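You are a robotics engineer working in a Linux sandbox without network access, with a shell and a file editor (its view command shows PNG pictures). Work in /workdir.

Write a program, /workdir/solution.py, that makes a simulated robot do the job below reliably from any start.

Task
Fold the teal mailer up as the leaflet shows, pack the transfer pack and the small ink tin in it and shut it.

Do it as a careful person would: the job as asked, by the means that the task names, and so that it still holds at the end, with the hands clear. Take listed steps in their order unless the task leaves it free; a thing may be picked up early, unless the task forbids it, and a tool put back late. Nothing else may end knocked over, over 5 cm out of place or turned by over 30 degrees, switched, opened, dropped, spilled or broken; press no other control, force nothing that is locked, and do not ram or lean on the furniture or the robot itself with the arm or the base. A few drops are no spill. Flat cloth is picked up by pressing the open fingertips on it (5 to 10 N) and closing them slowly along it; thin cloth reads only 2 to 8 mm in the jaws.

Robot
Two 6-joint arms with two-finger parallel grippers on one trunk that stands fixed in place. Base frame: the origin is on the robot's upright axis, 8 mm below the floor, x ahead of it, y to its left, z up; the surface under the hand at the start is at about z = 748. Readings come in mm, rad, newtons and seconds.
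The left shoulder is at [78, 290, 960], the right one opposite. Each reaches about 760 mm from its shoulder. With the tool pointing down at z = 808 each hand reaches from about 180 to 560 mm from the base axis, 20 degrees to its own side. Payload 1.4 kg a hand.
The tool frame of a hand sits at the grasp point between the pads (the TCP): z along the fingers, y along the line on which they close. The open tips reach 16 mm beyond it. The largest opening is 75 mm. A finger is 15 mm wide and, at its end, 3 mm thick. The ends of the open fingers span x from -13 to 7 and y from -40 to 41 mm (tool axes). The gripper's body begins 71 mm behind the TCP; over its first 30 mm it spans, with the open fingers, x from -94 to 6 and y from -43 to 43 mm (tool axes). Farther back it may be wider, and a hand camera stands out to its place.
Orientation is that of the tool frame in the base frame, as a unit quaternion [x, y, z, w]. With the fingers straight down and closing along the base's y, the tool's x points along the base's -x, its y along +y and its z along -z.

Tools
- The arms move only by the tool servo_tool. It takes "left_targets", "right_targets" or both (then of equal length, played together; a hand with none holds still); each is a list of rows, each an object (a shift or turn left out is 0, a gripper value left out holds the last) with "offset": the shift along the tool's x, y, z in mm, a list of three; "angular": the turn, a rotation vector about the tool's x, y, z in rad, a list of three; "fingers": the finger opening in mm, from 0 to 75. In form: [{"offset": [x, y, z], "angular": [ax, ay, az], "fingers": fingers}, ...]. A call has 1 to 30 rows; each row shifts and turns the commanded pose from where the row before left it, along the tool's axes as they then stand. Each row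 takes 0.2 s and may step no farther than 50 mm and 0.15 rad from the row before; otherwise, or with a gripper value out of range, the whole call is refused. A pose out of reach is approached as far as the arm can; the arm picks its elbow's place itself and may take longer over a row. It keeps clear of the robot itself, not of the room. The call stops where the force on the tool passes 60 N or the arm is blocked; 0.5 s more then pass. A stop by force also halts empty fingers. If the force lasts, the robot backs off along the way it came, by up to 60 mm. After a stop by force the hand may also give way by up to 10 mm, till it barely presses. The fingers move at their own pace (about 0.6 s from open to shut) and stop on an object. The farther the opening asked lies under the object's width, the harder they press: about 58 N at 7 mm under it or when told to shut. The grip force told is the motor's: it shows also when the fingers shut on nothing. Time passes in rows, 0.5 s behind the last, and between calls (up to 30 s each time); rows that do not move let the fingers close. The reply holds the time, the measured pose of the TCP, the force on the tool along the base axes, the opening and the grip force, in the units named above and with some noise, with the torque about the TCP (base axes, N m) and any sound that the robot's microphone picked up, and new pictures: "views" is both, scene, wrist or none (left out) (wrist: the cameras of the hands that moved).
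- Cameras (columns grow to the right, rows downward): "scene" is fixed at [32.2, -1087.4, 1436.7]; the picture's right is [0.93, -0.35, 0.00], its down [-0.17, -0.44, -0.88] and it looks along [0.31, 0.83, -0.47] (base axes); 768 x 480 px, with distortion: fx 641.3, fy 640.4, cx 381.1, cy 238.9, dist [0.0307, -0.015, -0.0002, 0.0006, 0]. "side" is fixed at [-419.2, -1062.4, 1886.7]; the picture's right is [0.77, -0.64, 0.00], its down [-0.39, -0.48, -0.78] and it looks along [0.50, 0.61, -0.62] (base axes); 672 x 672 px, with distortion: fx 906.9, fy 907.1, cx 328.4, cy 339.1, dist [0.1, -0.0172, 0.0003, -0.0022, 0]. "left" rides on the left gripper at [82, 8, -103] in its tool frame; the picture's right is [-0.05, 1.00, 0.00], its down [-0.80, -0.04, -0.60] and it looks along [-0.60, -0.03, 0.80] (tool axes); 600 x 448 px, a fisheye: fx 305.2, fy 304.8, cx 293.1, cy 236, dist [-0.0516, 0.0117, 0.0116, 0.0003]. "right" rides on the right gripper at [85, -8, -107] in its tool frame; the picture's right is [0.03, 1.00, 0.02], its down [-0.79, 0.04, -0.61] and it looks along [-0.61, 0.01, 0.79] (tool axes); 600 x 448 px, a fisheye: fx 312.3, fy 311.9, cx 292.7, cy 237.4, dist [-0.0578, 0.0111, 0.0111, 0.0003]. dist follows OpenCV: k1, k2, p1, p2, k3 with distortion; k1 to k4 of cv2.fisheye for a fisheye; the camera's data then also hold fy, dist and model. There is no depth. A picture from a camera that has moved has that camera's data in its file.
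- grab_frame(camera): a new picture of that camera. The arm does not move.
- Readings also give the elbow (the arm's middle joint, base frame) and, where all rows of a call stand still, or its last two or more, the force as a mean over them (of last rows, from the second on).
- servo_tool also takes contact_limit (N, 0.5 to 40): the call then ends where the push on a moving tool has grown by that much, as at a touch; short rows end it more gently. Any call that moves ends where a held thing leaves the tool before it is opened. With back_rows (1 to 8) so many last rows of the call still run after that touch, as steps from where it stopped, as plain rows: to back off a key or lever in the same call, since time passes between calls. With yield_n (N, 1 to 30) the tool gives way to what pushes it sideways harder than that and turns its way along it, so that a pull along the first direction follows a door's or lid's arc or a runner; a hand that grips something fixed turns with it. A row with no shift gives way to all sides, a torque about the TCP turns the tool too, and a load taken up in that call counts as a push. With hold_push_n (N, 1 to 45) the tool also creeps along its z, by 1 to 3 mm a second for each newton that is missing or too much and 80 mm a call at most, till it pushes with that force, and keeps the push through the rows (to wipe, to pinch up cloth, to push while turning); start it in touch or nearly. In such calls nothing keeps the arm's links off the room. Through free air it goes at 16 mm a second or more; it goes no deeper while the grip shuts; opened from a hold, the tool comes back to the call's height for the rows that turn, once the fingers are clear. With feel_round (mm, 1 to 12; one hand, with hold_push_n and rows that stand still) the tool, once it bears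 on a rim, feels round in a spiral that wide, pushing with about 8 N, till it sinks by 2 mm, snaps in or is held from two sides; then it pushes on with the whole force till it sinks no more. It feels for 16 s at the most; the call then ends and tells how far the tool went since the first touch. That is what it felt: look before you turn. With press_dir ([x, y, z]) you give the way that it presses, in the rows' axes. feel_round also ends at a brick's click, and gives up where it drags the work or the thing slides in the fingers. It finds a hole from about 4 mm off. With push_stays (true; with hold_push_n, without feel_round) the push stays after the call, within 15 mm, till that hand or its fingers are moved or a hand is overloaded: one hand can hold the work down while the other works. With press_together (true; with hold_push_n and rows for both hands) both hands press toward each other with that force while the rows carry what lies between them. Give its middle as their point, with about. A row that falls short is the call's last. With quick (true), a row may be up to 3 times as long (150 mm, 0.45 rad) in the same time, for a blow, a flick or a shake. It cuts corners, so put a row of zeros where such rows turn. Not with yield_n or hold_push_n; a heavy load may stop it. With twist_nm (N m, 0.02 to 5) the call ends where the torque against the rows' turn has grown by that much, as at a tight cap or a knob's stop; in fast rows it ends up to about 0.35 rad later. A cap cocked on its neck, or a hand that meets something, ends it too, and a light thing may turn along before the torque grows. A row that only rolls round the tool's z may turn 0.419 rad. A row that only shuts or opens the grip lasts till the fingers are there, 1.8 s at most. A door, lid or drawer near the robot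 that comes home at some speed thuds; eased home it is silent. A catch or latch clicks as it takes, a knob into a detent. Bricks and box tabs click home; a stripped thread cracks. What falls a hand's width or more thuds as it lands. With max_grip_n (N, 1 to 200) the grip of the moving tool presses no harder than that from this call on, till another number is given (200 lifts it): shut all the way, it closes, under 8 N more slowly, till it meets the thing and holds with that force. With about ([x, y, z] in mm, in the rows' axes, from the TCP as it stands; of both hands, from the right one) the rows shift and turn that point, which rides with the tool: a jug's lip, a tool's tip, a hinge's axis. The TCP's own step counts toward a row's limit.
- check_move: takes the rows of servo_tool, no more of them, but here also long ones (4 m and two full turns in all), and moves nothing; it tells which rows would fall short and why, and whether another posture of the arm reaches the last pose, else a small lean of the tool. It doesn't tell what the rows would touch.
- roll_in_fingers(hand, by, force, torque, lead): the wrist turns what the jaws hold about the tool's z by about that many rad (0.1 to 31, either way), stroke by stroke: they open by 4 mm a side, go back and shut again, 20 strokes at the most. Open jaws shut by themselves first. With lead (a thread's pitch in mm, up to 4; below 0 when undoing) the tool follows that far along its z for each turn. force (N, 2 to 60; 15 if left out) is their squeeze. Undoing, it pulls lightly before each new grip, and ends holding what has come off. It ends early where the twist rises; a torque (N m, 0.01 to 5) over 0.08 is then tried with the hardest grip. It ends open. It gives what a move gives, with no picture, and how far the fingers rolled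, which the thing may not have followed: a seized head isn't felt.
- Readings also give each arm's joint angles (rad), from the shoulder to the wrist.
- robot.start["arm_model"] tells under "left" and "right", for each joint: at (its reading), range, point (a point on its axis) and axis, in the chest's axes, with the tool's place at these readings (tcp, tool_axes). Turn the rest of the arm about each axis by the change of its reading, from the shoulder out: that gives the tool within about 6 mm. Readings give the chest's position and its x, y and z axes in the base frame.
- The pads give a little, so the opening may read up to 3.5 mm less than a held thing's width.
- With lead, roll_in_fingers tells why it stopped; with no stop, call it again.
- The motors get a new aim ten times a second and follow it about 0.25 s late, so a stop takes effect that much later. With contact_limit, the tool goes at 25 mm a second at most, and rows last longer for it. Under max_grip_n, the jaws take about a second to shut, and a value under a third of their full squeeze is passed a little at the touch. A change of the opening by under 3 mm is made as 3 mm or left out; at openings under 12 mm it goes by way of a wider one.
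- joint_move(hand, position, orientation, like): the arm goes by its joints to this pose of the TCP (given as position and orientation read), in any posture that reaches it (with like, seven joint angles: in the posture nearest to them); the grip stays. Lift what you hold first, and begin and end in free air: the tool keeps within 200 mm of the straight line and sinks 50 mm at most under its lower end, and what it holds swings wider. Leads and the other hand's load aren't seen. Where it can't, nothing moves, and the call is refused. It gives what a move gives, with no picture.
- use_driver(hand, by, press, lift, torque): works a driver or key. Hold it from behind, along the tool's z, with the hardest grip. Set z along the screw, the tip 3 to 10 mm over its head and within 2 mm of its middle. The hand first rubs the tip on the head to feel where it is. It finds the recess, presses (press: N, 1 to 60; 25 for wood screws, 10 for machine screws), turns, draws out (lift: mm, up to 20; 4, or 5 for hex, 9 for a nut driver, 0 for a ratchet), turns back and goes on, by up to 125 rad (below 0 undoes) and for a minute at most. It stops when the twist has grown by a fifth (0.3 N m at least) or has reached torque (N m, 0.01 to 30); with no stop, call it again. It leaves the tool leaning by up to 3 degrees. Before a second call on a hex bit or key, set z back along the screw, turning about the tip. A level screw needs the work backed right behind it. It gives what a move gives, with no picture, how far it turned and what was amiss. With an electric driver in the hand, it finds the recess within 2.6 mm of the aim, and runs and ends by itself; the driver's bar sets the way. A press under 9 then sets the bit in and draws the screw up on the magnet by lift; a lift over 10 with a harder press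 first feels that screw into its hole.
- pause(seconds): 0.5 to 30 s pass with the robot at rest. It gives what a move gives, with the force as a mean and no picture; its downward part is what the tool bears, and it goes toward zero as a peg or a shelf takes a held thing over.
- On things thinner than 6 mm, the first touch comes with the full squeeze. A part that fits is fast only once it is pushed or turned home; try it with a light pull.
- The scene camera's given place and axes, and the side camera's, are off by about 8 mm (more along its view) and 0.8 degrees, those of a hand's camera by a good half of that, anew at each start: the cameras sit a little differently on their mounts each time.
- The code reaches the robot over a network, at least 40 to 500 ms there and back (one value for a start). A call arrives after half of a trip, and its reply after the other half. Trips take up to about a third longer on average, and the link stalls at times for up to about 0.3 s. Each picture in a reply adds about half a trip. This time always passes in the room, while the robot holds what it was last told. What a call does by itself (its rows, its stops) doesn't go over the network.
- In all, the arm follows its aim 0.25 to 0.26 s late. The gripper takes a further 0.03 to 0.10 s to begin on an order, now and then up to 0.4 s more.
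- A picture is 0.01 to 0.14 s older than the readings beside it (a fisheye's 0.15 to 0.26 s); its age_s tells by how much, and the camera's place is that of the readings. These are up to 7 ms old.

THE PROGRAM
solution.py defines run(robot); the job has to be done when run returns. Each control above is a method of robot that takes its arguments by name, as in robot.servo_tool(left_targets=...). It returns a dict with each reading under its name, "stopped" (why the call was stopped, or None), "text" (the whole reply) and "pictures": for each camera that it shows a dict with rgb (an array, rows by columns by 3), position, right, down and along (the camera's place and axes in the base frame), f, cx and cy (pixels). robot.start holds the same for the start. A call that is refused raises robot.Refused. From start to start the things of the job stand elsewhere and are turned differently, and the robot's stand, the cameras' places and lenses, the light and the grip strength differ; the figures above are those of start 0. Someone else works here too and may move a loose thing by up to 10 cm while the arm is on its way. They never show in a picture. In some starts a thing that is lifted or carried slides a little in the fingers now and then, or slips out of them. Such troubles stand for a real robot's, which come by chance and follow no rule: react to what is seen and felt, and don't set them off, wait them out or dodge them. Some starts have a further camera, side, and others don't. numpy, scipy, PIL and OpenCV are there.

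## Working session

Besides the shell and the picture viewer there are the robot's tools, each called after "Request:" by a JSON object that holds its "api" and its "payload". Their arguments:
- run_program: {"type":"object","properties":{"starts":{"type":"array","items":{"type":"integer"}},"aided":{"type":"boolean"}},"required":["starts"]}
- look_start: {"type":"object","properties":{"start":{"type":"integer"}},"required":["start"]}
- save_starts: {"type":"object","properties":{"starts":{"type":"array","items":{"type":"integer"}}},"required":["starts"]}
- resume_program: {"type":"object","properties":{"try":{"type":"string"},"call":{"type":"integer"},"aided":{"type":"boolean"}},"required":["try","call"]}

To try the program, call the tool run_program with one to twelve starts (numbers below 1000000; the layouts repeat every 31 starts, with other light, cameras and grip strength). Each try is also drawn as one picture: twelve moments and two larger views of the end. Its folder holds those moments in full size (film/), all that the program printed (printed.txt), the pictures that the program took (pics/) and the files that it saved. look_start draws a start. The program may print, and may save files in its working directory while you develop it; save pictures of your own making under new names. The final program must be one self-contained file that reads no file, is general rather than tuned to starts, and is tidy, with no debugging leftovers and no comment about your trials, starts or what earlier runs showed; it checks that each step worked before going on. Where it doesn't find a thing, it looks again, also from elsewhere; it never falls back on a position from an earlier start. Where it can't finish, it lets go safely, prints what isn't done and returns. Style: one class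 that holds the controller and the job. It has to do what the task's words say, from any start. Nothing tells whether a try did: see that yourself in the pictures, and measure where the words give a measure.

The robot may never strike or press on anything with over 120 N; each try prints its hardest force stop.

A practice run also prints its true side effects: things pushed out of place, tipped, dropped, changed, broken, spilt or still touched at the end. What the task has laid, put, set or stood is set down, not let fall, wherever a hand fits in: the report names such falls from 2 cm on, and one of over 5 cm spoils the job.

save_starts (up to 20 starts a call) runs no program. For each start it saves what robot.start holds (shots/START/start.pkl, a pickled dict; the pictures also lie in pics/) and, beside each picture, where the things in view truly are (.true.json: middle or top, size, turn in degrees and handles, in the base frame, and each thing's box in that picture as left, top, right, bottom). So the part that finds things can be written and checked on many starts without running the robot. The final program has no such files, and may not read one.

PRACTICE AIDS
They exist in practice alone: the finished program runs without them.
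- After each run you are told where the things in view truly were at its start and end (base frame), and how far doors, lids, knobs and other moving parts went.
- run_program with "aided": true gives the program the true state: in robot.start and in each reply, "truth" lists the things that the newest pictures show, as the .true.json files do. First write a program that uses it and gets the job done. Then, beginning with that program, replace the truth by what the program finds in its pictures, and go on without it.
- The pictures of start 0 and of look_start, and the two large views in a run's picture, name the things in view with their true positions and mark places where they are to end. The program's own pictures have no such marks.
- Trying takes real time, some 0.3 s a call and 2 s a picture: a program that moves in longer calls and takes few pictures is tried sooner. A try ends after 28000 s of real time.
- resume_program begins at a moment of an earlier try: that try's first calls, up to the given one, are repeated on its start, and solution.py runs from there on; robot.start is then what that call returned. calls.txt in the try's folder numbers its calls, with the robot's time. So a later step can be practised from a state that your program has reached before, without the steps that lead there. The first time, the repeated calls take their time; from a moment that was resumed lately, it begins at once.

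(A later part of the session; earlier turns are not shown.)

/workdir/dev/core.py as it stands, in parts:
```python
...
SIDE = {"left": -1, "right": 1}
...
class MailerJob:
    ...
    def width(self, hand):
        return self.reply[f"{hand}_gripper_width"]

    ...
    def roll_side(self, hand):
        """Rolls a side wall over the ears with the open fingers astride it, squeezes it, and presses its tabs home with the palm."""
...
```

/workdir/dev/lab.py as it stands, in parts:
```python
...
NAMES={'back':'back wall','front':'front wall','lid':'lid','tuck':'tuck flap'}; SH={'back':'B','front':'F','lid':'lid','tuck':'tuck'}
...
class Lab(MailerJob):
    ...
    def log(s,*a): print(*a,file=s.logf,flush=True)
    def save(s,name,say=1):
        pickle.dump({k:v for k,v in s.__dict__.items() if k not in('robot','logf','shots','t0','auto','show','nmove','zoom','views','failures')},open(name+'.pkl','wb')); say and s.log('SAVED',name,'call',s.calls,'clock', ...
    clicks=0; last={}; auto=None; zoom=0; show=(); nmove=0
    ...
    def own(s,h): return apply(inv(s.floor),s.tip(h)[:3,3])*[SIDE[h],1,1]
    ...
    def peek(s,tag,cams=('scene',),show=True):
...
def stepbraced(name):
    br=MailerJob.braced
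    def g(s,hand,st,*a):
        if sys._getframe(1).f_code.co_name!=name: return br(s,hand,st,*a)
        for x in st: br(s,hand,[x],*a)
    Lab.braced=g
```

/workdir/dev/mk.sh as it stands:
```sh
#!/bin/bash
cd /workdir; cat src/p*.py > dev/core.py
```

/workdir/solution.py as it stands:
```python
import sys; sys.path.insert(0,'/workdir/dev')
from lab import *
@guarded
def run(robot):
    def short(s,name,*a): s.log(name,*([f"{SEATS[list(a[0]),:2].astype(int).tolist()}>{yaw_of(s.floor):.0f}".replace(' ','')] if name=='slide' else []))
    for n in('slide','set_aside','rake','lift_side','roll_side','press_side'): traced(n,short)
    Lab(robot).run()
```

```bash
cd /workdir && ./S 4
```

```text
## 095_start15 slide [[95,244],[-163,-67]]>16 slide [[95,244],[-163,-67]]>23 slide [[-114,128],[-50,-92]]>11 slide [[-95,244],[163,-67]]>15 TROUBLE 52 the R hand can't reach [663 -199 807] ['place_blank:1332', 'slide:1305', 'plan:886'] slide [[-95,244],[-135,0]]>-3 slide [[-163,67],[163,-67]]>-66 slide [[-163,67],[163,-67]]>-90 slide [[-163,67],[163,-67]]>-90 slide [[-163,-67],[114,128]]>-90 >calibrate >L wing >R wing @193 Lw=95 >lift_front R @225 F=23 Rfe=29 >raise_front R @240 F=46 @249 Rfe=0 @265 F=90 Lfe=-41 Rfe=-41 >turn_ear L @270 Rw=95 @279 Lfe=7 >turn_ear L @293 Lfe=86 >turn_ear R @307 Rfe=7 >turn_ear R @321 Rfe=86 >L back ear @343 Lbe=94 >R back ear @365 Rbe=94 >fold_side R @382 B=91 lid=-42 Lbe=90 Lw=84 Rbe=89 ERR Lw+9 lift_side @396 | box[3 5] ERR Lw+7 roll_side @407 F=87 Lbe=93 Rt=42 Ri=67 | box[-18 1] ERR Rt+20 Ri+15 0.72 roll_side @418 F=84 Lbe=89 Rt=27 Ri=82 | box[-14 2] ERR Rt+37 0.80 roll_side @429 Rt=31 Ri=78 | box[-15 1] ERR Rt+32 0.80 roll_side @440 F=90 | box[-17 2] ERR Rt+30 roll_side @449 Lbe=83 Rt=22 Ri=89 Rw=87 | box[-12 0] ERR Lbe+9 Rt+40 Ri-8 Rw+8 roll_side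 TROUBLE 457 the R wall didn't lock ['fold_side:1635'] f@467 F=87 Lbe=79 Lfe=83 Ro=52 Rt=25 Ri=79 ERR Lbe+12 Rt+17 Ri-16 f@471 ERR Rt+10 Ri-9 >bring_back @481 ERR Rt+11 Ri-11 >fold_side R @492 lid=-38 Lbe=89 ERR Lbe-8 Rt+6 Ri-9 roll_side @503 Rt=31 Rw=95 ERR Lbe-7 Rt+5 Ri-7 Rw-7 roll_side @514 Rt=35 ERR Lbe-7 Ri-5 Rw-7 roll_side @525 ERR Lbe-7 Rw-7 roll_side @536 Rt=38 ERR Lbe-7 Rw-7 roll_side @547 Lbe=86 ERR Lb
SystemError('too many troubles') RuntimeError("the right wall didn't lock") [('run', 7), ('run', 1830), ('work', 1823), ('_attempt', 129), ('attempt', 1813), ('_recover', 133)] 
## 095_start20 rake set_aside slide [[95,244],[-163,-67]]>18 slide [[50,200],[-163,67]]>43 slide [[114,128],[50,-92]]>43 slide [[114,128],[-163,-67]]>33 slide [[114,128],[50,-92]]>52 slide [[114,128],[-163,-67]]>44 slide [[114,128],[-163,-67]]>49 slide [[95,244],[-163,-67]]>10 slide [[152,199],[50,-92]]>37 slide [[95,244],[-163,-67]]>12 slide [[152,199],[50,-92]]>45 slide [[114,128],[-163,-67]]>42 slide [[114,128],[-163,-67]]>46
Giving up: the blank couldn't be brought within reach of both hands. Not done: bring the mailer within reach; crease the lid's left wing; crease the lid's right wing; raise the front wall; turn the left front ear in; turn the right front ear in; turn the left back ear in; turn the right back ear in; roll the right wall over the ears; roll the left wall over the ears; put the transfer pack in; put the small ink tin in; shut the lid. 
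## 095_start27 set_aside slide [[-163,-67],[163,67]]>-90 >calibrate >L wing >R wing @125 Lw=96 >lift_front R @157 F=23 Rfe=35 >raise_front R @172 F=48 @181 Rfe=-1 @197 F=90 Lfe=-41 Rfe=-41 >turn_ear L @202 Rw=96 @211 Lfe=6 >turn_ear L @225 Lfe=85 >turn_ear R @239 Rfe=6 >turn_ear R @253 Rfe=85 >L back ear @258 | box[1 4] >L back ear @280 | box[0 4] @297 Lbe=94 >R back ear @319 Rbe=94 >fold_side R @336 B=91 lid=-40 Lbe=89 Rbe=89 lift_side @350 | box[1 4] click, click roll_side @361 Ro=90 Rt=89 press_side @366 ERR Rt-17 @372 Rfe=90 Ri=90 >fold_side L @378 Rw=89 lift_side @392 | box[0 4] click, click roll_side @403 Lfe=90 Lt=90 ERR Lt-23 0.75 press_side @408 Lo=90 ERR Lo-7 Lt-25 0.79 @414 Li=89 >pack pack >put_in pack filled 6816 [-31 -3 11] [653 -182 7] >pack tin >put_in tin filled 9104 [-31 -3 11] [53 -1 10] >shut L @505 lid=3 tuck=64 | box[4 -1]
The mailer is folded, packed and shut. 
## 095_start9 set_aside slide [[-163,-67],[95,244]]>-149 slide [[-162,-88],[-50,200]]>-149 slide [[-163,-67],[163,67]]>-90 slide [[-114,128],[163,-67]]>-90 >calibrate >L wing >R wing @154 Lw=95 >lift_front R KEY R hand out of reach, approached as far as the arm can row 7 (row 7: the arm would meet the robot's body; short by 18.0 mm and 0.017 rad) TROUBLE 180 a move was cut short (R hand out of reach, approached as far as the arm can: row 7 (row 7: the arm would meet the robot's body; short by 18.0 mm a ['lift_front:1452'] KEY R hand out of reach, approached as far as the arm can row 1 (row 1: the arm would meet the robot's body; short by 13.0 mm and 0.017 rad) KEY R hand out of reach, approached as far as the arm can row 1 (row 1: the arm would meet the robot's body; short by 14.0 mm and 0.0 rad) f@190 Rfe=34 f@194 >bring_back >lift_front R KEY R hand out of reach, approached as far as the arm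 can row 11 (row 11: the arm would meet the robot's body; short by 29.0 mm and 0.0 rad) TROUBLE 210 a move was cut short (R hand out of reach, approached as far as the arm can: row 11 (row 11: the arm would meet the robot's body; short by 29.0 mm ['lift_front:1452'] KEY R hand out of reach, approached as far as the arm can row 1 (row 1: the arm would meet the robot's body; short by 24.0 mm and 0.035 rad) KEY R hand out of reach, approached as far as the arm can row 1 (row 1: the arm would meet the robot's body; short by 25.0 mm and 0.017 rad) f@220 f@224 ERR F+9 Lfe-6 Rfe-10 >bring_back @234 ERR F+5 R
SystemError('too many troubles') RuntimeError("a move was cut short (right hand out of reach, approached as far as the arm can: row 11 (row 11: the arm would meet the robot's body; sh [('run', 7), ('run', 1830), ('work', 1823), ('_attempt', 129), ('attempt', 1813), ('_recover', 133)] 
```

View /workdir/runs/095_start27/film.png

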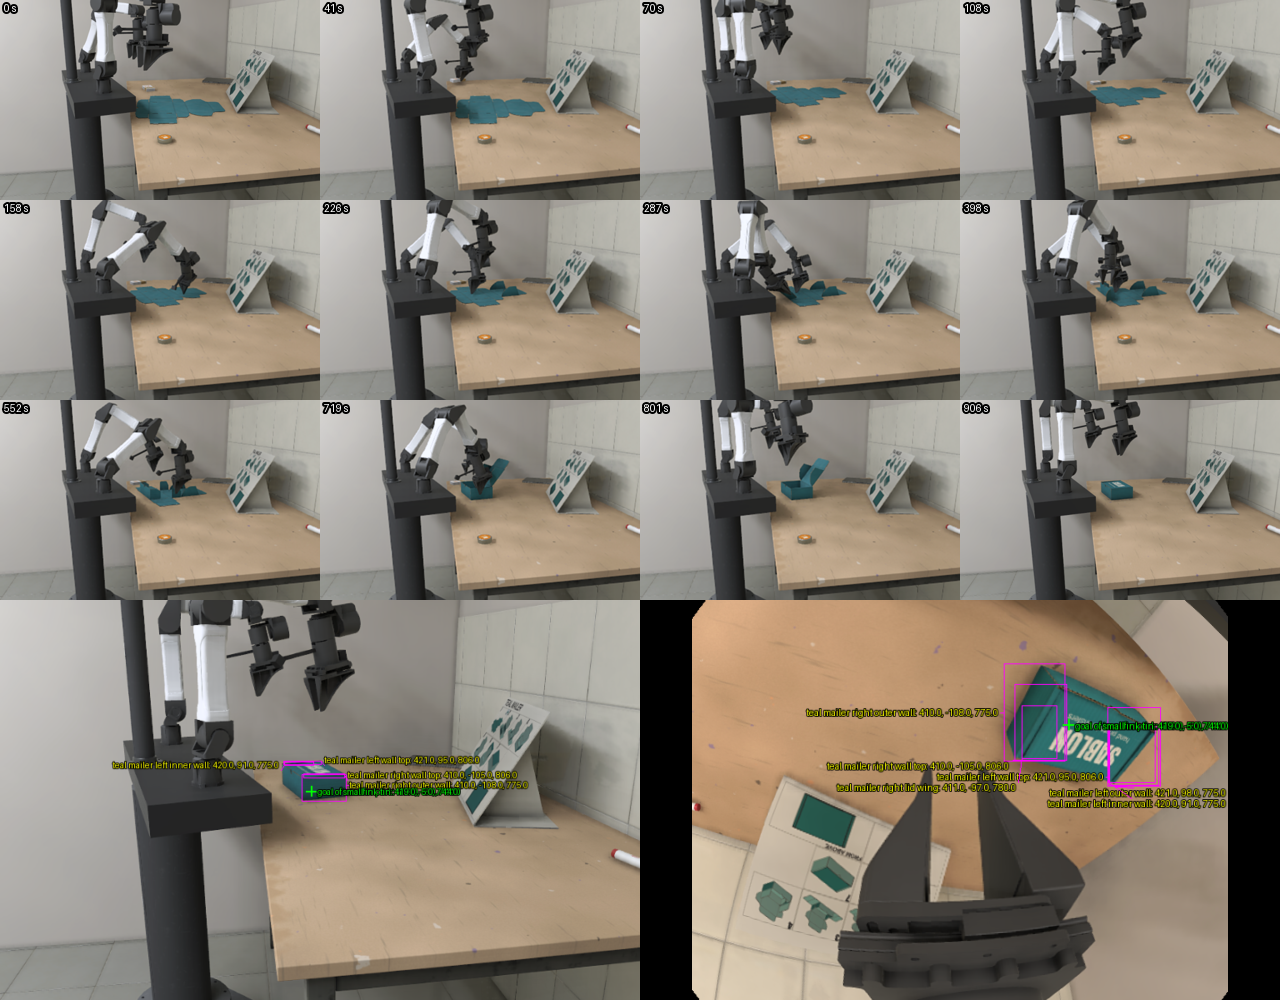

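```bash
cd /workdir && dev/mk.sh && cp dev/core.py solution.py && wc solution.py
```

```text
 1839 12228 98486 solution.py
```

Request:
{"api": "run_program", "payload": {"starts": [33]}}

```text
start 33: the program ran to its end; ended at 2064 s after 951 calls; force stops 0; side effects: none; picture: runs/096_start33/film.png
truly, at the start (base frame, mm): teal mailer middle [375.0, 119.0, 737.0], turned -89.0 degrees; transfer pack middle [340.0, 450.0, 744.0], turned -62.0 degrees; teal mailer inside top [379.0, 119.0, 739.0], turned -89.0 degrees; small ink tin middle [487.0, -132.0, 745.0], turned -13.0 degrees; teal mailer left inner wall middle [372.0, 323.0, 737.0], turned to 0.0 degrees (shut 90.0, open 0.0); teal mailer left wall top middle [373.0, 289.0, 737.0], turned to 0.0 degrees (shut 90.0, open 0.0); teal mailer left outer wall middle [373.0, 254.0, 737.0], turned to 0.0 degrees (shut 90.0, open 0.0); teal mailer left front ear middle [282.0, 245.0, 737.0], turned to -0.0 degrees (shut 90.0, open 0.0); teal mailer left back ear middle [465.0, 248.0, 737.0], turned to 0.0 degrees (shut 90.0, open 0.0); teal mailer front wall middle [282.0, 118.0, 737.0], turned to 0.0 degrees (shut 90.0, open 0.0); teal mailer left lid wing middle [559.0, 237.0, 737.0], turned to 0.0 degrees (shut 90.0, open 0.0); teal mailer back wall middle [468.0, 120.0, 737.0], turned to -0.0 degrees (shut 90.0, open 0.0); teal mailer lid middle [560.0, 121.0, 737.0], turned to -0.0 degrees (shut 90.0, open 0.0); teal mailer right inner wall middle [378.0, -85.0, 737.0], turned to 0.0 degrees (shut 90.0, open 0.0); teal mailer right front ear middle [285.0, -10.0, 737.0], turned to -0.0 degrees (shut 90.0, open 0.0); teal mailer right outer wall middle [377.0, -16.0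, 737.0], turned to 0.0 degrees (shut 90.0, open 0.0)
truly, at the end (base frame, mm): teal mailer middle [418.0, 4.0, 753.0], turned -85.0 degrees; transfer pack middle [340.0, 450.0, 744.0], turned -62.0 degrees; teal mailer inside top [423.0, 4.0, 753.0], turned -85.0 degrees; small ink tin middle [510.0, -307.0, 745.0], turned -37.0 degrees; teal mailer right inner wall middle [444.0, -153.0, 796.0], turned to 85.2 degrees (shut 90.0, open 0.0); teal mailer left front ear middle [383.0, 105.0, 791.0], turned to 80.6 degrees (shut 90.0, open 0.0); teal mailer left inner wall middle [400.0, 207.0, 754.0], turned to -0.0 degrees (shut 90.0, open 0.0); teal mailer left wall top middle [403.0, 173.0, 753.0], turned to -0.0 degrees (shut 90.0, open 0.0); teal mailer right front ear middle [402.0, -101.0, 791.0], turned to 85.0 degrees (shut 90.0, open 0.0); teal mailer right wall top middle [437.0, -163.0, 767.0], turned to 17.0 degrees (shut 90.0, open 0.0); teal mailer left outer wall middle [406.0, 138.0, 753.0], turned to 0.4 degrees (shut 90.0, open 0.0); teal mailer right outer wall middle [432.0, -130.0, 759.0], turned to 12.5 degrees (shut 90.0, open 0.0); teal mailer left back ear middle [483.0, 111.0, 775.0], turned to 86.3 degrees (shut 90.0, open 0.0); teal mailer front wall middle [366.0, -1.0, 798.0], turned to 89.4 degrees (shut 90.0, open 0.0); teal mailer right back ear middle [501.0, -88.0, 775.0], turned to 92.0 degrees (shut 90.0, open 0.0); teal mailer left lid wing middle [589.0, 114.0, 778.0], turned to 84.3 degrees (shut 90.0, open 0.0)
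truly, parts that move: teal mailer left inner wall turns from 90 (shut) to 0 (open) degrees: 0 at the start, 0 to 0 on the way, -0 at the end; teal mailer left wall top turns from 90 (shut) to 0 (open) degrees: 0 at the start, 0 to 0 on the way, -0 at the end; teal mailer left outer wall turns from 90 (shut) to 0 (open) degrees: 0 at the start, 0 to 5.2 on the way, 0.4 at the end; teal mailer left front ear turns from 90 (shut) to 0 (open) degrees: -0 at the start, -78.9 to 161.6 on the way, 80.6 at the end; teal mailer left back ear turns from 90 (shut) to 0 (open) degrees: 0 at the start, 0 to 172 on the way, 86.3 at the end; teal mailer front wall turns from 90 (shut) to 0 (open) degrees: 0 at the start, 0 to 161.8 on the way, 89.4 at the end; teal mailer left lid wing turns from 90 (shut) to 0 (open) degrees: 0 at the start, 0 to 172 on the way, 84.3 at the end; teal mailer back wall turns from 90 (shut) to 0 (open) degrees: -0 at the start, -0 to 92.2 on the way, 41 at the end
Trying again: the mailer isn't where it was.
Trying again: the fingers didn't catch the card.
Trying again: the right wall didn't lock.
Trying again: the right wall didn't lock.
Trying again: the right wall didn't lock.
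Trying again: the right wall didn't lock.
Trying again: the right wall didn't lock.
Giving up: it didn't work to roll the right wall over the ears. Not done: roll the right wall over the ears; roll the left wall over the ears; put the transfer pack in; put the small ink tin in; shut the lid.
```

```bash
cd /workdir && cat > solution.py <<'E'
import sys; sys.path.insert(0,'/workdir/dev')
from lab import *
@guarded
def run(robot):
    s=Lab(robot,'095_start15/c396')
    s.log({k:round(v) for k,v in s.angles.items()})
    stepbraced('roll_side')
    s.auto=('scene','left','right'); s.show=(3,4,5,7); s.zoom=420
    s.roll_side('right')
E
python3 dev/dry.py 2>&1 | grep -v card
```

```text
8 dry done
```

Request:
{"api": "resume_program", "payload": {"try": "095_start15", "call": 396, "aided": true}}

```text
start 15: the program ran to its end; ended at 724 s after 84 calls; force stops 0; side effects: order box left back ear is still touched; picture: runs/097_start15/film.png
truly, at the start (base frame, mm): teal mailer middle [477.0, -197.0, 743.0], turned 61.0 degrees; transfer pack middle [359.0, 434.0, 751.0], turned 127.0 degrees; teal mailer inside top [474.0, -195.0, 745.0], turned 61.0 degrees; small ink tin middle [537.0, -493.0, 751.0], turned -179.0 degrees; teal mailer left back ear middle [335.0, -263.0, 743.0], turned to 0.0 degrees (shut 90.0, open 0.0); teal mailer left lid wing middle [259.0, -207.0, 743.0], turned to 0.0 degrees (shut 90.0, open 0.0); teal mailer back wall middle [396.0, -151.0, 743.0], turned to -0.0 degrees (shut 90.0, open 0.0); teal mailer left outer wall middle [412.0, -315.0, 743.0], turned to 0.0 degrees (shut 90.0, open 0.0); teal mailer lid middle [317.0, -107.0, 743.0], turned to -0.0 degrees (shut 90.0, open 0.0); teal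 mailer left wall top middle [395.0, -345.0, 743.0], turned to 0.0 degrees (shut 90.0, open 0.0); teal mailer left inner wall middle [378.0, -375.0, 743.0], turned to 0.0 degrees (shut 90.0, open 0.0); teal mailer tuck flap middle [240.0, -64.0, 743.0], turned to -0.0 degrees (shut 90.0, open 0.0); teal mailer left front ear middle [495.0, -353.0, 743.0], turned to -0.0 degrees (shut 90.0, open 0.0); teal mailer right lid wing middle [372.0, -6.0, 743.0], turned to 0.0 degrees (shut 90.0, open 0.0); teal mailer front wall middle [558.0, -242.0, 743.0], turned to 0.0 degrees (shut 90.0, open 0.0); teal mailer right back ear middle [460.0, -41.0, 743.0], turned to 0.0 degrees (shut 90.0, open 0.0)
truly, at the end (base frame, mm): teal mailer middle [402.0, 8.0, 743.0], turned -87.0 degrees; transfer pack middle [359.0, 434.0, 751.0], turned 127.0 degrees; teal mailer inside top [406.0, 9.0, 745.0], turned -87.0 degrees; small ink tin middle [537.0, -493.0, 751.0], turned -179.0 degrees; teal mailer left back ear middle [431.0, 109.0, 773.0], turned to 90.7 degrees (shut 90.0, open 0.0); teal mailer right inner wall middle [406.0, -99.0, 809.0], turned to 71.6 degrees (shut 90.0, open 0.0); teal mailer left outer wall middle [396.0, 143.0, 743.0], turned to 0.7 degrees (shut 90.0, open 0.0); teal mailer left front ear middle [362.0, 109.0, 775.0], turned to 85.6 degrees (shut 90.0, open 0.0); teal mailer right front ear middle [371.0, -95.0, 775.0], turned to 85.7 degrees (shut 90.0, open 0.0); teal mailer right wall top middle [408.0, -129.0, 799.0], turned to 38.7 degrees (shut 90.0, open 0.0); teal mailer right outer wall middle [407.0, -112.0, 769.0], turned to 56.3 degrees (shut 90.0, open 0.0); teal mailer left wall top middle [394.0, 178.0, 744.0], turned to 0.0 degrees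 (shut 90.0, open 0.0); teal mailer right back ear middle [439.0, -90.0, 773.0], turned to 89.2 degrees (shut 90.0, open 0.0); teal mailer left lid wing middle [479.0, 106.0, 868.0], turned to 83.6 degrees (shut 90.0, open 0.0); teal mailer back wall middle [462.0, 11.0, 775.0], turned to 91.3 degrees (shut 90.0, open 0.0); teal mailer left inner wall middle [393.0, 212.0, 744.0], turned to -0.0 degrees (shut 90.0, open 0.0)
truly, parts that move: teal mailer left back ear turns from 90 (shut) to 0 (open) degrees: 0 at the start, 0 to 172 on the way, 90.7 at the end; teal mailer left lid wing turns from 90 (shut) to 0 (open) degrees: 0 at the start, 0 to 172 on the way, 83.6 at the end; teal mailer back wall turns from 90 (shut) to 0 (open) degrees: -0 at the start, -0 to 91.8 on the way, 91.3 at the end; teal mailer left outer wall turns from 90 (shut) to 0 (open) degrees: 0 at the start, 0 to 5 on the way, 0.7 at the end; teal mailer lid turns from 90 (shut) to 0 (open) degrees: -0 at the start, -45.6 to -0 on the way, -41.3 at the end; teal mailer left wall top turns from 90 (shut) to 0 (open) degrees: 0 at the start, 0 to 0.1 on the way, 0 at the end; teal mailer left inner wall turns from 90 (shut) to 0 (open) degrees: 0 at the start, 0 to 0 on the way, -0 at the end; teal mailer tuck flap turns from 90 (shut) to 0 (open) degrees: -0 at the start, -0 to 1.1 on the way, 1.1 at the end
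```

```bash
cd /workdir && ./L
```

```text
097_start15
{'floor': 0, 'front': 88, 'back': 93, 'lid': -41, 'tuck': 0, 'left outer': 0, 'left top': 0, 'left inner': 0, 'left front ear': 87, 'left back ear': 92, 'left wing': 91, 'right outer': 43, 'right top': 2, 'right inner': 2, 'right front ear': 86, 'right back ear': 89, 'right wing': 95}
1 roll_side | B=92 F=88 lid=-41 Lbe=90 Lfe=86 Lw=84 Ro=44 | box[3 5 0] yaw-1 l[101 41 26] e[0 -3 -6] f[-1 -2 13] w2 g54 r[251 -8 56] e[1 -2 -2] f[0 -1 2] w50
2 braced | Rbe=90 Rfe=86 Ro=52 | box[3 5 0] yaw-1 l[101 41 26] e[0 -3 -6] f[0 -2 12] w2 g54 r[196 -7 65] e[0 -1 1] f[1 2 -1] w50
3 braced | Rfe=88 Ro=79 Rt=2 | box[2 4 0] yaw-1 l[100 40 26] e[-2 -3 -6] f[0 -2 12] w2 g54 r[146 -8 81] e[-2 -2 1] f[1 0 -2] w54
4 braced | Lbe=91 Rfe=90 Ro=90 Rt=20 Ri=12 | box[1 2 1] yaw-2 l[98 39 26] e[-3 -4 -6] f[2 -2 13] w2 g54 r[109 -12 79] e[3 -6 -5] f[5 -2 1] w63
5 braced | Rt=63 | box[-1 0 0] yaw-3 l[97 40 26] e[-4 -3 -6] f[2 -1 12] w2 g54 r[80 -15 60] e[-2 -9 -8] f[3 -5 4] w63
6 braced | Rt=68 Ri=29 | box[-1 0 0] yaw-3 l[98 40 26] e[-4 -3 -6] f[2 -1 12] w2 g54 r[73 -13 53] e[-5 -7 -2] f[4 -2 3] w60
7 braced | Ri=51 | box[-1 0 0] yaw-3 l[98 41 27] e[-3 -3 -6] f[0 -1 14] w2 g54 r[73 -10 43] e[-6 -5 -2] f[4 -4 4] w53 g1
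8 braced | Rt=65 Ri=72 | box[-1 0 0] yaw-3 l[98 41 27] e[-3 -3 -6] f[0 -1 14] w2 g54 r[82 -4 33] e[-3 -6 -3] f[2 -1 4] w35 g3
9 braced | Ri=87 | box[-1 0 0] yaw-3 l[100 41 26] e[-1 -3 -6] f[0 -3 15] w2 g54 r[86 5 25] e[-4 -6 -2] f[0 -3 4] w34 g1
10 braced | Ri=96 | box[-1 0 0] yaw-3 l[101 41 26] e[0 -2 -6] f[1 -1 13] w2 g54 r[90 14 13] e[-3 -8 -3] f[1 -3 6] w30 g2
11 braced | | box[-1 0 0] yaw-3 l[101 41 26] e[0 -2 -6] f[1 0 13] w2 g54 r[90 14 13] e[-3 -8 -1] f[1 -3 8] w30 g2
 KEY stopped in row 3 (right hand) the held thing left the tool; the commanded pose is now the measured one
12 braced | Ri=116 | box[-2 3 0] yaw-2 l[104 42 26] e[2 -1 -6] f[-2 0 12] w2 g54 r[97 19 15] e[-2 -3 0] f[1 -1 2] w10 g2
13 braced | | box[-2 3 0] yaw-2 l[104 42 26] e[2 -1 -6] f[-2 0 12] w2 g54 r[97 19 15] e[-2 -3 0] f[1 -1 2] w10 g2
14 braced | Rt=62 Ri=118 | box[-1 4 0] yaw-2 l[104 42 26] e[3 -1 -6] f[-2 -1 11] w2 g54 r[97 21 15] e[-4 -1 0] f[1 -1 4] w9 g49
15 braced | | box[-1 4 0] yaw-2 l[104 42 26] e[3 -1 -6] f[-1 -1 12] w2 g54 r[97 21 15] e[-4 -1 0] f[0 0 4] w9 g48
16 braced | | box[-1 4 0] yaw-2 l[104 43 26] e[3 -1 -6] f[0 -2 12] w2 g55 r[97 21 15] e[-4 -1 0] f[0 0 3] w9 g47
17 braced | | box[-1 4 0] yaw-2 l[104 43 26] e[3 -1 -6] f[-1 -2 13] w2 g54 r[97 21 15] e[-4 -1 0] f[0 1 2] w9 g48
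18 roll_side | Rt=64 Ri=115 | box[-1 4 0] yaw-2 l[104 42 26] e[3 -1 -6] f[-1 -2 12] w2 g54 r[99 16 9] e[-1 -6 -3] f[-4 0 24] w9 g8
19 roll_side | Rt=67 Ri=103 | box[-1 4 0] yaw-2 l[104 42 26] e[3 -1 -6] f[-1 0 12] w2 g54 r[96 16 9] e[-4 -6 -3] f[-5 -3 25] w18
20 withdraw | Rt=66 Ri=105 | box[-1 4 0] yaw-2 l[104 42 26] e[3 -1 -6] f[0 -2 13] w2 g54 r[94 23 16] e[-6 1 4] f[-1 -1 -2] w18 g1
21 withdraw | Rfe=86 Ro=56 Rt=39 Ri=72 | box[-2 3 0] yaw-2 l[104 42 26] e[3 -1 -6] f[-1 0 12] w2 g54 r[102 -35 84] e[2 -2 0] f[0 1 -2] w39
```

View /workdir/v/m.png

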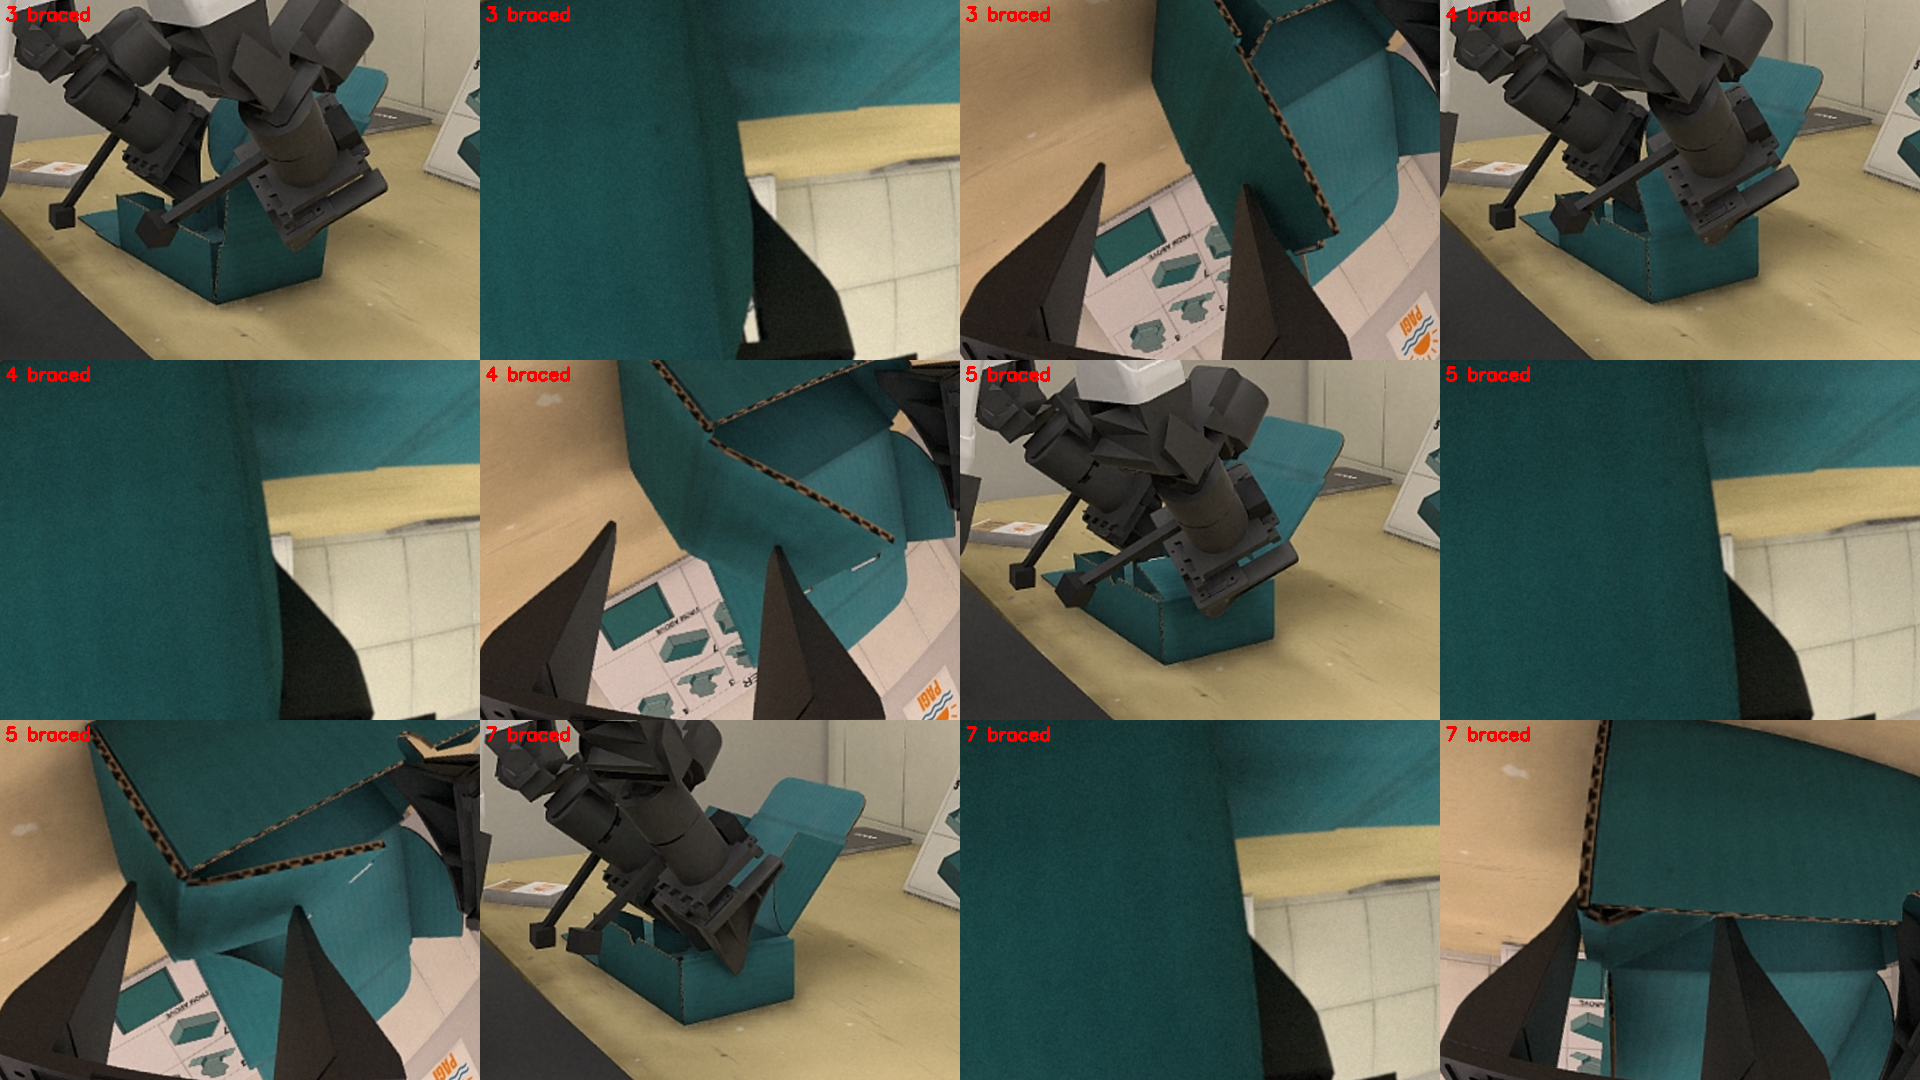

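```bash
cd /workdir && cat >> dev/lab.py <<'E'
def fine(s,keys=('front','back','right outer','right top','right inner','right front ear','right back ear'),hand='right'):
    def pk(tag,cams=('scene',),show=True):
        lg=s.log; s.log=lambda *a:None; Lab.peek(s,tag,cams,show); del s.log
        if hasattr(s,'dry'): return
        h=hand; s.log(tag,*[f"{SH[k]}{s.truth['teal mailer '+NAMES[k]]['now']:.1f}"+'?'*(s.truth['teal mailer '+NAMES[k]]['call']<=s.calls-len(cams)) for k in keys],s.own(h).round().astype(int),f"f{(s.floor[:3,:3].T@s.reply[h+'_contact_force']*[SIDE[h],1,1]).round().astype(int)} w{s.width(h):.0f}")
    s.peek=pk
E
sed -i "s/'auto','show','nmove'/'auto','peek','show','nmove'/" dev/lab.py
cat > solution.py <<'E'
import sys; sys.path.insert(0,'/workdir/dev')
from lab import *
@guarded
def run(robot):
    s=Lab(robot,'095_start15/c396' if robot.start['clock']>660 else '095_start27/c350')
    stepbraced('roll_side'); fine(s,('front','back','right outer','right top','right inner'))
    s.auto=('scene','right'); s.show=(10,18); s.zoom=0
    s.roll_side('right')
E
python3 dev/dry.py 2>&1 | grep -v card; grep -E "^ *350\b" runs/095_start27/calls.txt | cut -c1-100;  grep -E "^ *396\b" runs/095_start15/calls.txt | cut -c1-100; grep -n "PANELS = " -B22 -A22 src/p1_geometry.py | head -70
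```

```text
8 dry done
350 602.7 s grab_frame
396 674.3 s grab_frame
197-        "front": ("floor", (0, -61.4), (-1, 0), both([(99.8, -124.4), (99.8, -61.4)])),
198-        "back": ("floor", (0, 61.4), (1, 0), both([(99.8, 61.4), (99.8, 124.5)])),
199-        "lid": ("back", (0, 124.5), (1, 0), both([(92, 124.5), (92, 244.2)])),
200-        "tuck": ("lid", (0, 244.2), (1, 0), both([(88.5, 244.2), (88.5, 284), (84, 296), (72, 301)])),
201-    }
202-    ear = [(99.8, 64.5), (153, 64.5), (157, 68), (157, 106.5), (131, 120), (99.8, 122.5)]
203-    beside = {
204-        "outer": ("floor", 103.2, [(103.2, -61.4), (166.2, -61.4), (166.2, 61.4), (103.2, 61.4)]),
205-        "top": ("outer", 166.2, [(166.2, -58), (172.9, -58), (172.9, 58), (166.2, 58)]),
206-        "inner": ("top", 172.9, [(172.9, -58), (234, -55), (234, 55), (172.9, 58)]),
207-        "front ear": ("front", 99.8, [(x, -y) for x, y in ear[::-1]]),
208-        "back ear": ("back", 99.8, ear),
209-        "wing": ("lid", 92, [(92, 128), (105, 132), (118, 141.5), (132, 157), (146.5, 178), (146.5, 220), (92, 238)]),
210-    }
211-    for side, s in (("left", -1), ("right", 1)):
212-        for name, (parent, crease, outline) in beside.items():
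213-            parent = f"{side} {parent}" if parent in beside else parent
214-            panels[f"{side} {name}"] = (parent, (s * crease, 0), (0, -s), [(s * x, y) for x, y in outline[::s]])
215-    return {name: (parent, np.array([*point, 0.0]), np.array([*axis, 0.0]), np.array(outline, float))
216-            for name, (parent, point, axis, outline) in panels.items()}
217-
218-
219:PANELS = die_line()
220-FLAT = dict.fromkeys(PANELS, 0.0)
221-
222-
223-def panel_poses(floor, angles):
224-    """For each panel, the pose that takes it from the flat blank to where it stands. The floor can tip backward."""
225-    poses = {}
226-    for name, (parent, point, axis, _) in PANELS.items():
227-        r = rot(axis * angles[name] * DEG)
228-        poses[name] = poses.get(parent, floor) @ pose(r, point - r @ point)
229-    return poses
230-
231-
232-def placed(panel, point, angles):
233-    """Where a point of the flat blank gets to, in the mailer's frame, with some creases bent."""
234-    return apply(panel_poses(np.eye(4), {**FLAT, **angles})[panel], point)
235-
236-
237-def edge_samples(step=5.0):
238-    """Points along all panels' edges, in the flat blank: panel number, point, outward direction."""
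239-    rows = []
240-    for k, (_, _, _, outline) in enumerate(PANELS.values()):
241-        for a, b in zip(outline, np.roll(outline, -1, 0)):
```

Request:
{"api": "resume_program", "payload": {"try": "095_start15", "call": 396, "aided": true}}

```text
start 15: the program ran to its end; ended at 719 s after 63 calls; force stops 0; side effects: order box left back ear is still touched; picture: runs/098_start15/film.png
truly, at the start (base frame, mm): teal mailer middle [477.0, -197.0, 743.0], turned 61.0 degrees; transfer pack middle [359.0, 434.0, 751.0], turned 127.0 degrees; teal mailer inside top [474.0, -195.0, 745.0], turned 61.0 degrees; small ink tin middle [537.0, -493.0, 751.0], turned -179.0 degrees; teal mailer left back ear middle [335.0, -263.0, 743.0], turned to 0.0 degrees (shut 90.0, open 0.0); teal mailer left lid wing middle [259.0, -207.0, 743.0], turned to 0.0 degrees (shut 90.0, open 0.0); teal mailer back wall middle [396.0, -151.0, 743.0], turned to -0.0 degrees (shut 90.0, open 0.0); teal mailer left outer wall middle [412.0, -315.0, 743.0], turned to 0.0 degrees (shut 90.0, open 0.0); teal mailer lid middle [317.0, -107.0, 743.0], turned to -0.0 degrees (shut 90.0, open 0.0); teal mailer left wall top middle [395.0, -345.0, 743.0], turned to 0.0 degrees (shut 90.0, open 0.0); teal mailer left inner wall middle [378.0, -375.0, 743.0], turned to 0.0 degrees (shut 90.0, open 0.0); teal mailer tuck flap middle [240.0, -64.0, 743.0], turned to -0.0 degrees (shut 90.0, open 0.0); teal mailer left front ear middle [495.0, -353.0, 743.0], turned to -0.0 degrees (shut 90.0, open 0.0); teal mailer right lid wing middle [372.0, -6.0, 743.0], turned to 0.0 degrees (shut 90.0, open 0.0); teal mailer front wall middle [558.0, -242.0, 743.0], turned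 to 0.0 degrees (shut 90.0, open 0.0); teal mailer right back ear middle [460.0, -41.0, 743.0], turned to 0.0 degrees (shut 90.0, open 0.0)
truly, at the end (base frame, mm): teal mailer middle [402.0, 8.0, 743.0], turned -88.0 degrees; transfer pack middle [359.0, 434.0, 751.0], turned 127.0 degrees; teal mailer inside top [406.0, 8.0, 745.0], turned -88.0 degrees; small ink tin middle [537.0, -493.0, 751.0], turned -179.0 degrees; teal mailer left back ear middle [431.0, 109.0, 773.0], turned to 90.7 degrees (shut 90.0, open 0.0); teal mailer right inner wall middle [406.0, -100.0, 809.0], turned to 70.8 degrees (shut 90.0, open 0.0); teal mailer left outer wall middle [396.0, 143.0, 743.0], turned to 0.6 degrees (shut 90.0, open 0.0); teal mailer left front ear middle [362.0, 109.0, 775.0], turned to 85.6 degrees (shut 90.0, open 0.0); teal mailer right front ear middle [371.0, -95.0, 775.0], turned to 85.5 degrees (shut 90.0, open 0.0); teal mailer right wall top middle [408.0, -131.0, 798.0], turned to 39.8 degrees (shut 90.0, open 0.0); teal mailer right outer wall middle [407.0, -113.0, 769.0], turned to 55.0 degrees (shut 90.0, open 0.0); teal mailer left wall top middle [395.0, 178.0, 744.0], turned to 0.0 degrees (shut 90.0, open 0.0); teal mailer right back ear middle [439.0, -90.0, 773.0], turned to 89.2 degrees (shut 90.0, open 0.0); teal mailer left lid wing middle [480.0, 106.0, 868.0], turned to 83.6 degrees (shut 90.0, open 0.0); teal mailer back wall middle [463.0, 11.0, 775.0], turned to 91.3 degrees (shut 90.0, open 0.0); teal mailer left inner wall middle [393.0, 212.0, 744.0], turned to -0.0 degrees (shut 90.0, open 0.0)
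truly, parts that move: teal mailer left back ear turns from 90 (shut) to 0 (open) degrees: 0 at the start, 0 to 93.1 on the way, 90.7 at the end; teal mailer left lid wing turns from 90 (shut) to 0 (open) degrees: 0 at the start, 0 to 83.6 on the way, 83.6 at the end; teal mailer back wall turns from 90 (shut) to 0 (open) degrees: -0 at the start, -0 to 91.7 on the way, 91.3 at the end; teal mailer left outer wall turns from 90 (shut) to 0 (open) degrees: 0 at the start, 0 to 0.7 on the way, 0.6 at the end; teal mailer lid turns from 90 (shut) to 0 (open) degrees: -0 at the start, -41.3 to -0 on the way, -41.3 at the end; teal mailer left wall top turns from 90 (shut) to 0 (open) degrees: 0 at the start, 0 to 0 on the way, 0 at the end; teal mailer left inner wall turns from 90 (shut) to 0 (open) degrees: 0 at the start, 0 to 0 on the way, -0 at the end; teal mailer tuck flap turns from 90 (shut) to 0 (open) degrees: -0 at the start, -0 to -0 on the way, -0 at the end
```

Request:
{"api": "resume_program", "payload": {"try": "095_start27", "call": 350, "aided": true}}

```text
start 27: the program ran to its end; ended at 649 s after 63 calls; force stops 0; side effects: order box left back ear is still touched; picture: runs/099_start27/film.png
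truly, at the start (base frame, mm): teal mailer middle [345.0, -260.0, 743.0], turned -110.0 degrees; transfer pack middle [422.0, 150.0, 751.0], turned -93.0 degrees; teal mailer inside top [349.0, -261.0, 744.0], turned -110.0 degrees; small ink tin middle [199.0, -648.0, 750.0], turned -171.0 degrees; teal mailer left front ear middle [303.0, -108.0, 743.0], turned to -0.0 degrees (shut 90.0, open 0.0); teal mailer left inner wall middle [415.0, -68.0, 743.0], turned to 0.0 degrees (shut 90.0, open 0.0); teal mailer left wall top middle [403.0, -100.0, 743.0], turned to 0.0 degrees (shut 90.0, open 0.0); teal mailer right inner wall middle [275.0, -451.0, 743.0], turned to 0.0 degrees (shut 90.0, open 0.0); teal mailer left outer wall middle [391.0, -133.0, 743.0], turned to 0.0 degrees (shut 90.0, open 0.0); teal mailer right wall top middle [287.0, -419.0, 743.0], turned to 0.0 degrees (shut 90.0, open 0.0); teal mailer right front ear middle [215.0, -348.0, 743.0], turned to -0.0 degrees (shut 90.0, open 0.0); teal mailer front wall middle [258.0, -228.0, 743.0], turned to 0.0 degrees (shut 90.0, open 0.0); teal mailer right outer wall middle [299.0, -386.0, 743.0], turned to 0.0 degrees (shut 90.0, open 0.0); teal mailer left back ear middle [475.0, -171.0, 743.0], turned to 0.0 degrees (shut 90.0, open 0.0); teal mailer right back ear middle [388.0, -411.0, 743.0], turned to 0.0 degrees (shut 90.0, open 0.0); teal mailer back wall middle [433.0, -291.0, 743.0], turned to -0.0 degrees (shut 90.0, open 0.0)
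truly, at the end (base frame, mm): teal mailer middle [411.0, -3.0, 743.0], turned -93.0 degrees; transfer pack middle [419.0, 356.0, 751.0], turned 10.0 degrees; teal mailer inside top [415.0, -3.0, 745.0], turned -93.0 degrees; small ink tin middle [199.0, -648.0, 750.0], turned -171.0 degrees; teal mailer left back ear middle [449.0, 95.0, 773.0], turned to 90.8 degrees (shut 90.0, open 0.0); teal mailer right wall top middle [407.0, -103.0, 807.0], turned to 81.1 degrees (shut 90.0, open 0.0); teal mailer left outer wall middle [417.0, 132.0, 743.0], turned to 0.7 degrees (shut 90.0, open 0.0); teal mailer left front ear middle [381.0, 101.0, 774.0], turned to 85.1 degrees (shut 90.0, open 0.0); teal mailer right front ear middle [372.0, -102.0, 774.0], turned to 89.5 degrees (shut 90.0, open 0.0); teal mailer right inner wall middle [407.0, -99.0, 776.0], turned to 98.2 degrees (shut 90.0, open 0.0); teal mailer right outer wall middle [407.0, -107.0, 775.0], turned to 89.6 degrees (shut 90.0, open 0.0); teal mailer left wall top middle [419.0, 167.0, 744.0], turned to 0.2 degrees (shut 90.0, open 0.0); teal mailer right back ear middle [440.0, -105.0, 773.0], turned to 89.6 degrees (shut 90.0, open 0.0); teal mailer back wall middle [472.0, -6.0, 775.0], turned to 91.2 degrees (shut 90.0, open 0.0); teal mailer left lid wing middle [494.0, 83.0, 869.0], turned to 95.2 degrees (shut 90.0, open 0.0); teal mailer left inner wall middle [420.0, 201.0, 744.0], turned to -0.0 degrees (shut 90.0, open 0.0)
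truly, parts that move: teal mailer left front ear turns from 90 (shut) to 0 (open) degrees: -0 at the start, -78.9 to 161.3 on the way, 85.1 at the end; teal mailer left inner wall turns from 90 (shut) to 0 (open) degrees: 0 at the start, 0 to 0 on the way, -0 at the end; teal mailer left wall top turns from 90 (shut) to 0 (open) degrees: 0 at the start, 0 to 0.2 on the way, 0.2 at the end; teal mailer right inner wall turns from 90 (shut) to 0 (open) degrees: 0 at the start, 0 to 112.2 on the way, 98.2 at the end; teal mailer left outer wall turns from 90 (shut) to 0 (open) degrees: 0 at the start, 0 to 4.8 on the way, 0.7 at the end; teal mailer right wall top turns from 90 (shut) to 0 (open) degrees: 0 at the start, 0 to 81.1 on the way, 81.1 at the end; teal mailer right front ear turns from 90 (shut) to 0 (open) degrees: -0 at the start, -78.9 to 161.4 on the way, 89.5 at the end; teal mailer front wall turns from 90 (shut) to 0 (open) degrees: 0 at the start, 0 to 161.8 on the way, 87.8 at the end
```

```bash
cd /workdir && ./L 2 | sed 's/ braced//'; python3 -c "
import cv2,glob,numpy as np
cv2.imwrite('v/a.png',np.vstack([cv2.imread(d+'/m.png') for d in sorted(glob.glob('runs/*'))[-2:]]))"
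```

```text
098_start15
1 roll_side F88.0 B91.6 Ro43.5 Rt1.3 Ri1.4 [252 -8 56] f[-1 -1 2] w50
2 F88.0? B91.6 Ro52.3 Rt1.4 Ri1.4 [196 -6 65] f[2 2 -1] w50
3 F88.0? B91.7 Ro78.9 Rt2.1 Ri1.7 [146 -7 81] f[2 3 -4] w54
4 F88.0? B91.7 Ro90.4 Rt20.2 Ri11.9 [110 -13 78] f[5 -2 1] w63
5 F87.5 B91.7 Ro90.4 Rt63.7 Ri10.4 [79 -15 60] f[3 -2 3] w63
6 F87.5 B91.7 Ro90.2 Rt67.7 Ri29.2 [72 -13 53] f[3 -3 2] w60
7 F87.5 B91.5 Ro90.3 Rt66.2 Ri50.9 [73 -11 44] f[1 -4 4] w53
8 F87.5 B91.4 Ro89.9 Rt64.2 Ri72.9 [82 -4 32] f[4 -2 4] w35
9 F87.5 B91.4 Ro90.0 Rt63.7 Ri90.0 [88 6 23] f[0 -1 1] w35
10 F87.5? B91.4 Ro90.3 Rt64.2 Ri97.2 [89 15 14] f[0 -2 4] w30
11 F87.5? B91.4 Ro90.3 Rt64.6 Ri97.0 [89 16 14] f[1 -3 7] w30
 KEY stopped in row 3 (right hand) the held thing left the tool; the commanded pose is now the measured one
12 F87.5? B91.3 Ro90.3 Rt63.9 Ri115.9 [98 20 15] f[0 0 2] w10
13 F87.5? B91.3 Ro90.3 Rt63.9 Ri115.9 [98 20 15] f[0 0 2] w10
14 F87.5? B91.3 Ro90.4 Rt62.0 Ri117.7 [98 21 15] f[0 1 1] w9
15 F87.5? B91.3 Ro90.4 Rt61.8 Ri117.9 [97 21 15] f[1 0 2] w9
16 F87.5? B91.3 Ro90.4 Rt61.7 Ri118.0 [97 21 15] f[-1 2 2] w9
17 F87.5? B91.3 Ro90.4 Rt61.6 Ri118.1 [97 21 15] f[0 0 2] w9
18 roll_side F87.5? B91.3 Ro90.1 Rt66.5 Ri113.4 [99 16 9] f[-5 2 24] w9
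19 roll_side F87.5? B91.3 Ro89.3 Rt70.2 Ri100.3 [96 16 9] f[-4 -3 23] w18
20 withdraw F87.5? B91.3 Ro89.4 Rt68.1 Ri103.0 [95 23 16] f[0 0 1] w18
21 withdraw F87.5? B91.3 Ro55.0 Rt39.8 Ri70.8 [101 -34 85] f[-1 2 -1] w39
099_start27
1 roll_side F88.5 B91.6 Ro43.2 Rt1.3 Ri1.4 [250 -6 58] f[-1 0 3] w50
2 F88.5? B91.6 Ro51.5 Rt1.4 Ri1.4 [197 -5 66] f[1 1 -2] w50
3 F88.5? B91.6 Ro78.1 Rt2.0 Ri1.7 [148 -6 82] f[1 0 -2] w55
4 F88.5? B91.4 Ro90.4 Rt18.0 Ri12.2 [110 -10 80] f[6 -1 1] w62
5 F88.5? B91.4 Ro90.4 Rt62.6 Ri11.3 [85 -13 59] f[6 -4 4] w62
6 F87.8 B91.4 Ro89.9 Rt69.7 Ri26.4 [75 -11 54] f[3 -1 3] w59
7 F87.8 B91.4 Ro89.8 Rt70.2 Ri46.1 [75 -10 44] f[3 -4 4] w53
8 F87.8 B91.4 Ro89.9 Rt69.9 Ri64.4 [80 -5 35] f[3 -4 5] w44
9 F87.8 B91.3 Ro89.9 Rt69.0 Ri83.9 [87 4 25] f[0 -2 2] w36
10 F87.8? B91.2 Ro89.9 Rt70.8 Ri91.2 [92 17 14] f[0 -2 2] w30
11 F87.8? B91.2 Ro89.9 Rt70.8 Ri91.2 [92 17 14] f[0 -3 5] w30
 KEY stopped in row 3 (right hand) the held thing left the tool; the commanded pose is now the measured one
12 F87.8? B91.2 Ro90.0 Rt70.2 Ri109.5 [100 20 15] f[-1 0 4] w11
13 F87.8? B91.2 Ro90.0 Rt70.2 Ri109.5 [100 20 15] f[-1 0 4] w11
14 F87.8? B91.2 Ro90.4 Rt68.0 Ri112.0 [99 21 15] f[1 -2 5] w9
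15 F87.8? B91.2 Ro90.4 Rt67.9 Ri112.0 [99 21 15] f[1 0 4] w9
16 F87.8? B91.2 Ro90.4 Rt67.9 Ri112.1 [99 21 15] f[1 -2 5] w9
17 F87.8? B91.2 Ro90.4 Rt67.8 Ri112.2 [98 21 15] f[1 -1 4] w9
18 roll_side F87.8? B91.2 Ro89.9 Rt70.5 Ri109.6 [100 15 8] f[-5 0 26] w9
 KEY heard click, click
19 roll_side F87.8? B91.2 Ro89.6 Rt80.7 Ri98.6 [96 15 8] f[-3 -1 24] w18
20 withdraw F87.8? B91.2 Ro89.6 Rt81.1 Ri98.2 [99 25 15] f[-1 0 0] w18
21 withdraw F87.8? B91.2 Ro89.6 Rt81.1 Ri98.2 [99 -32 85] f[-1 2 0] w39
```

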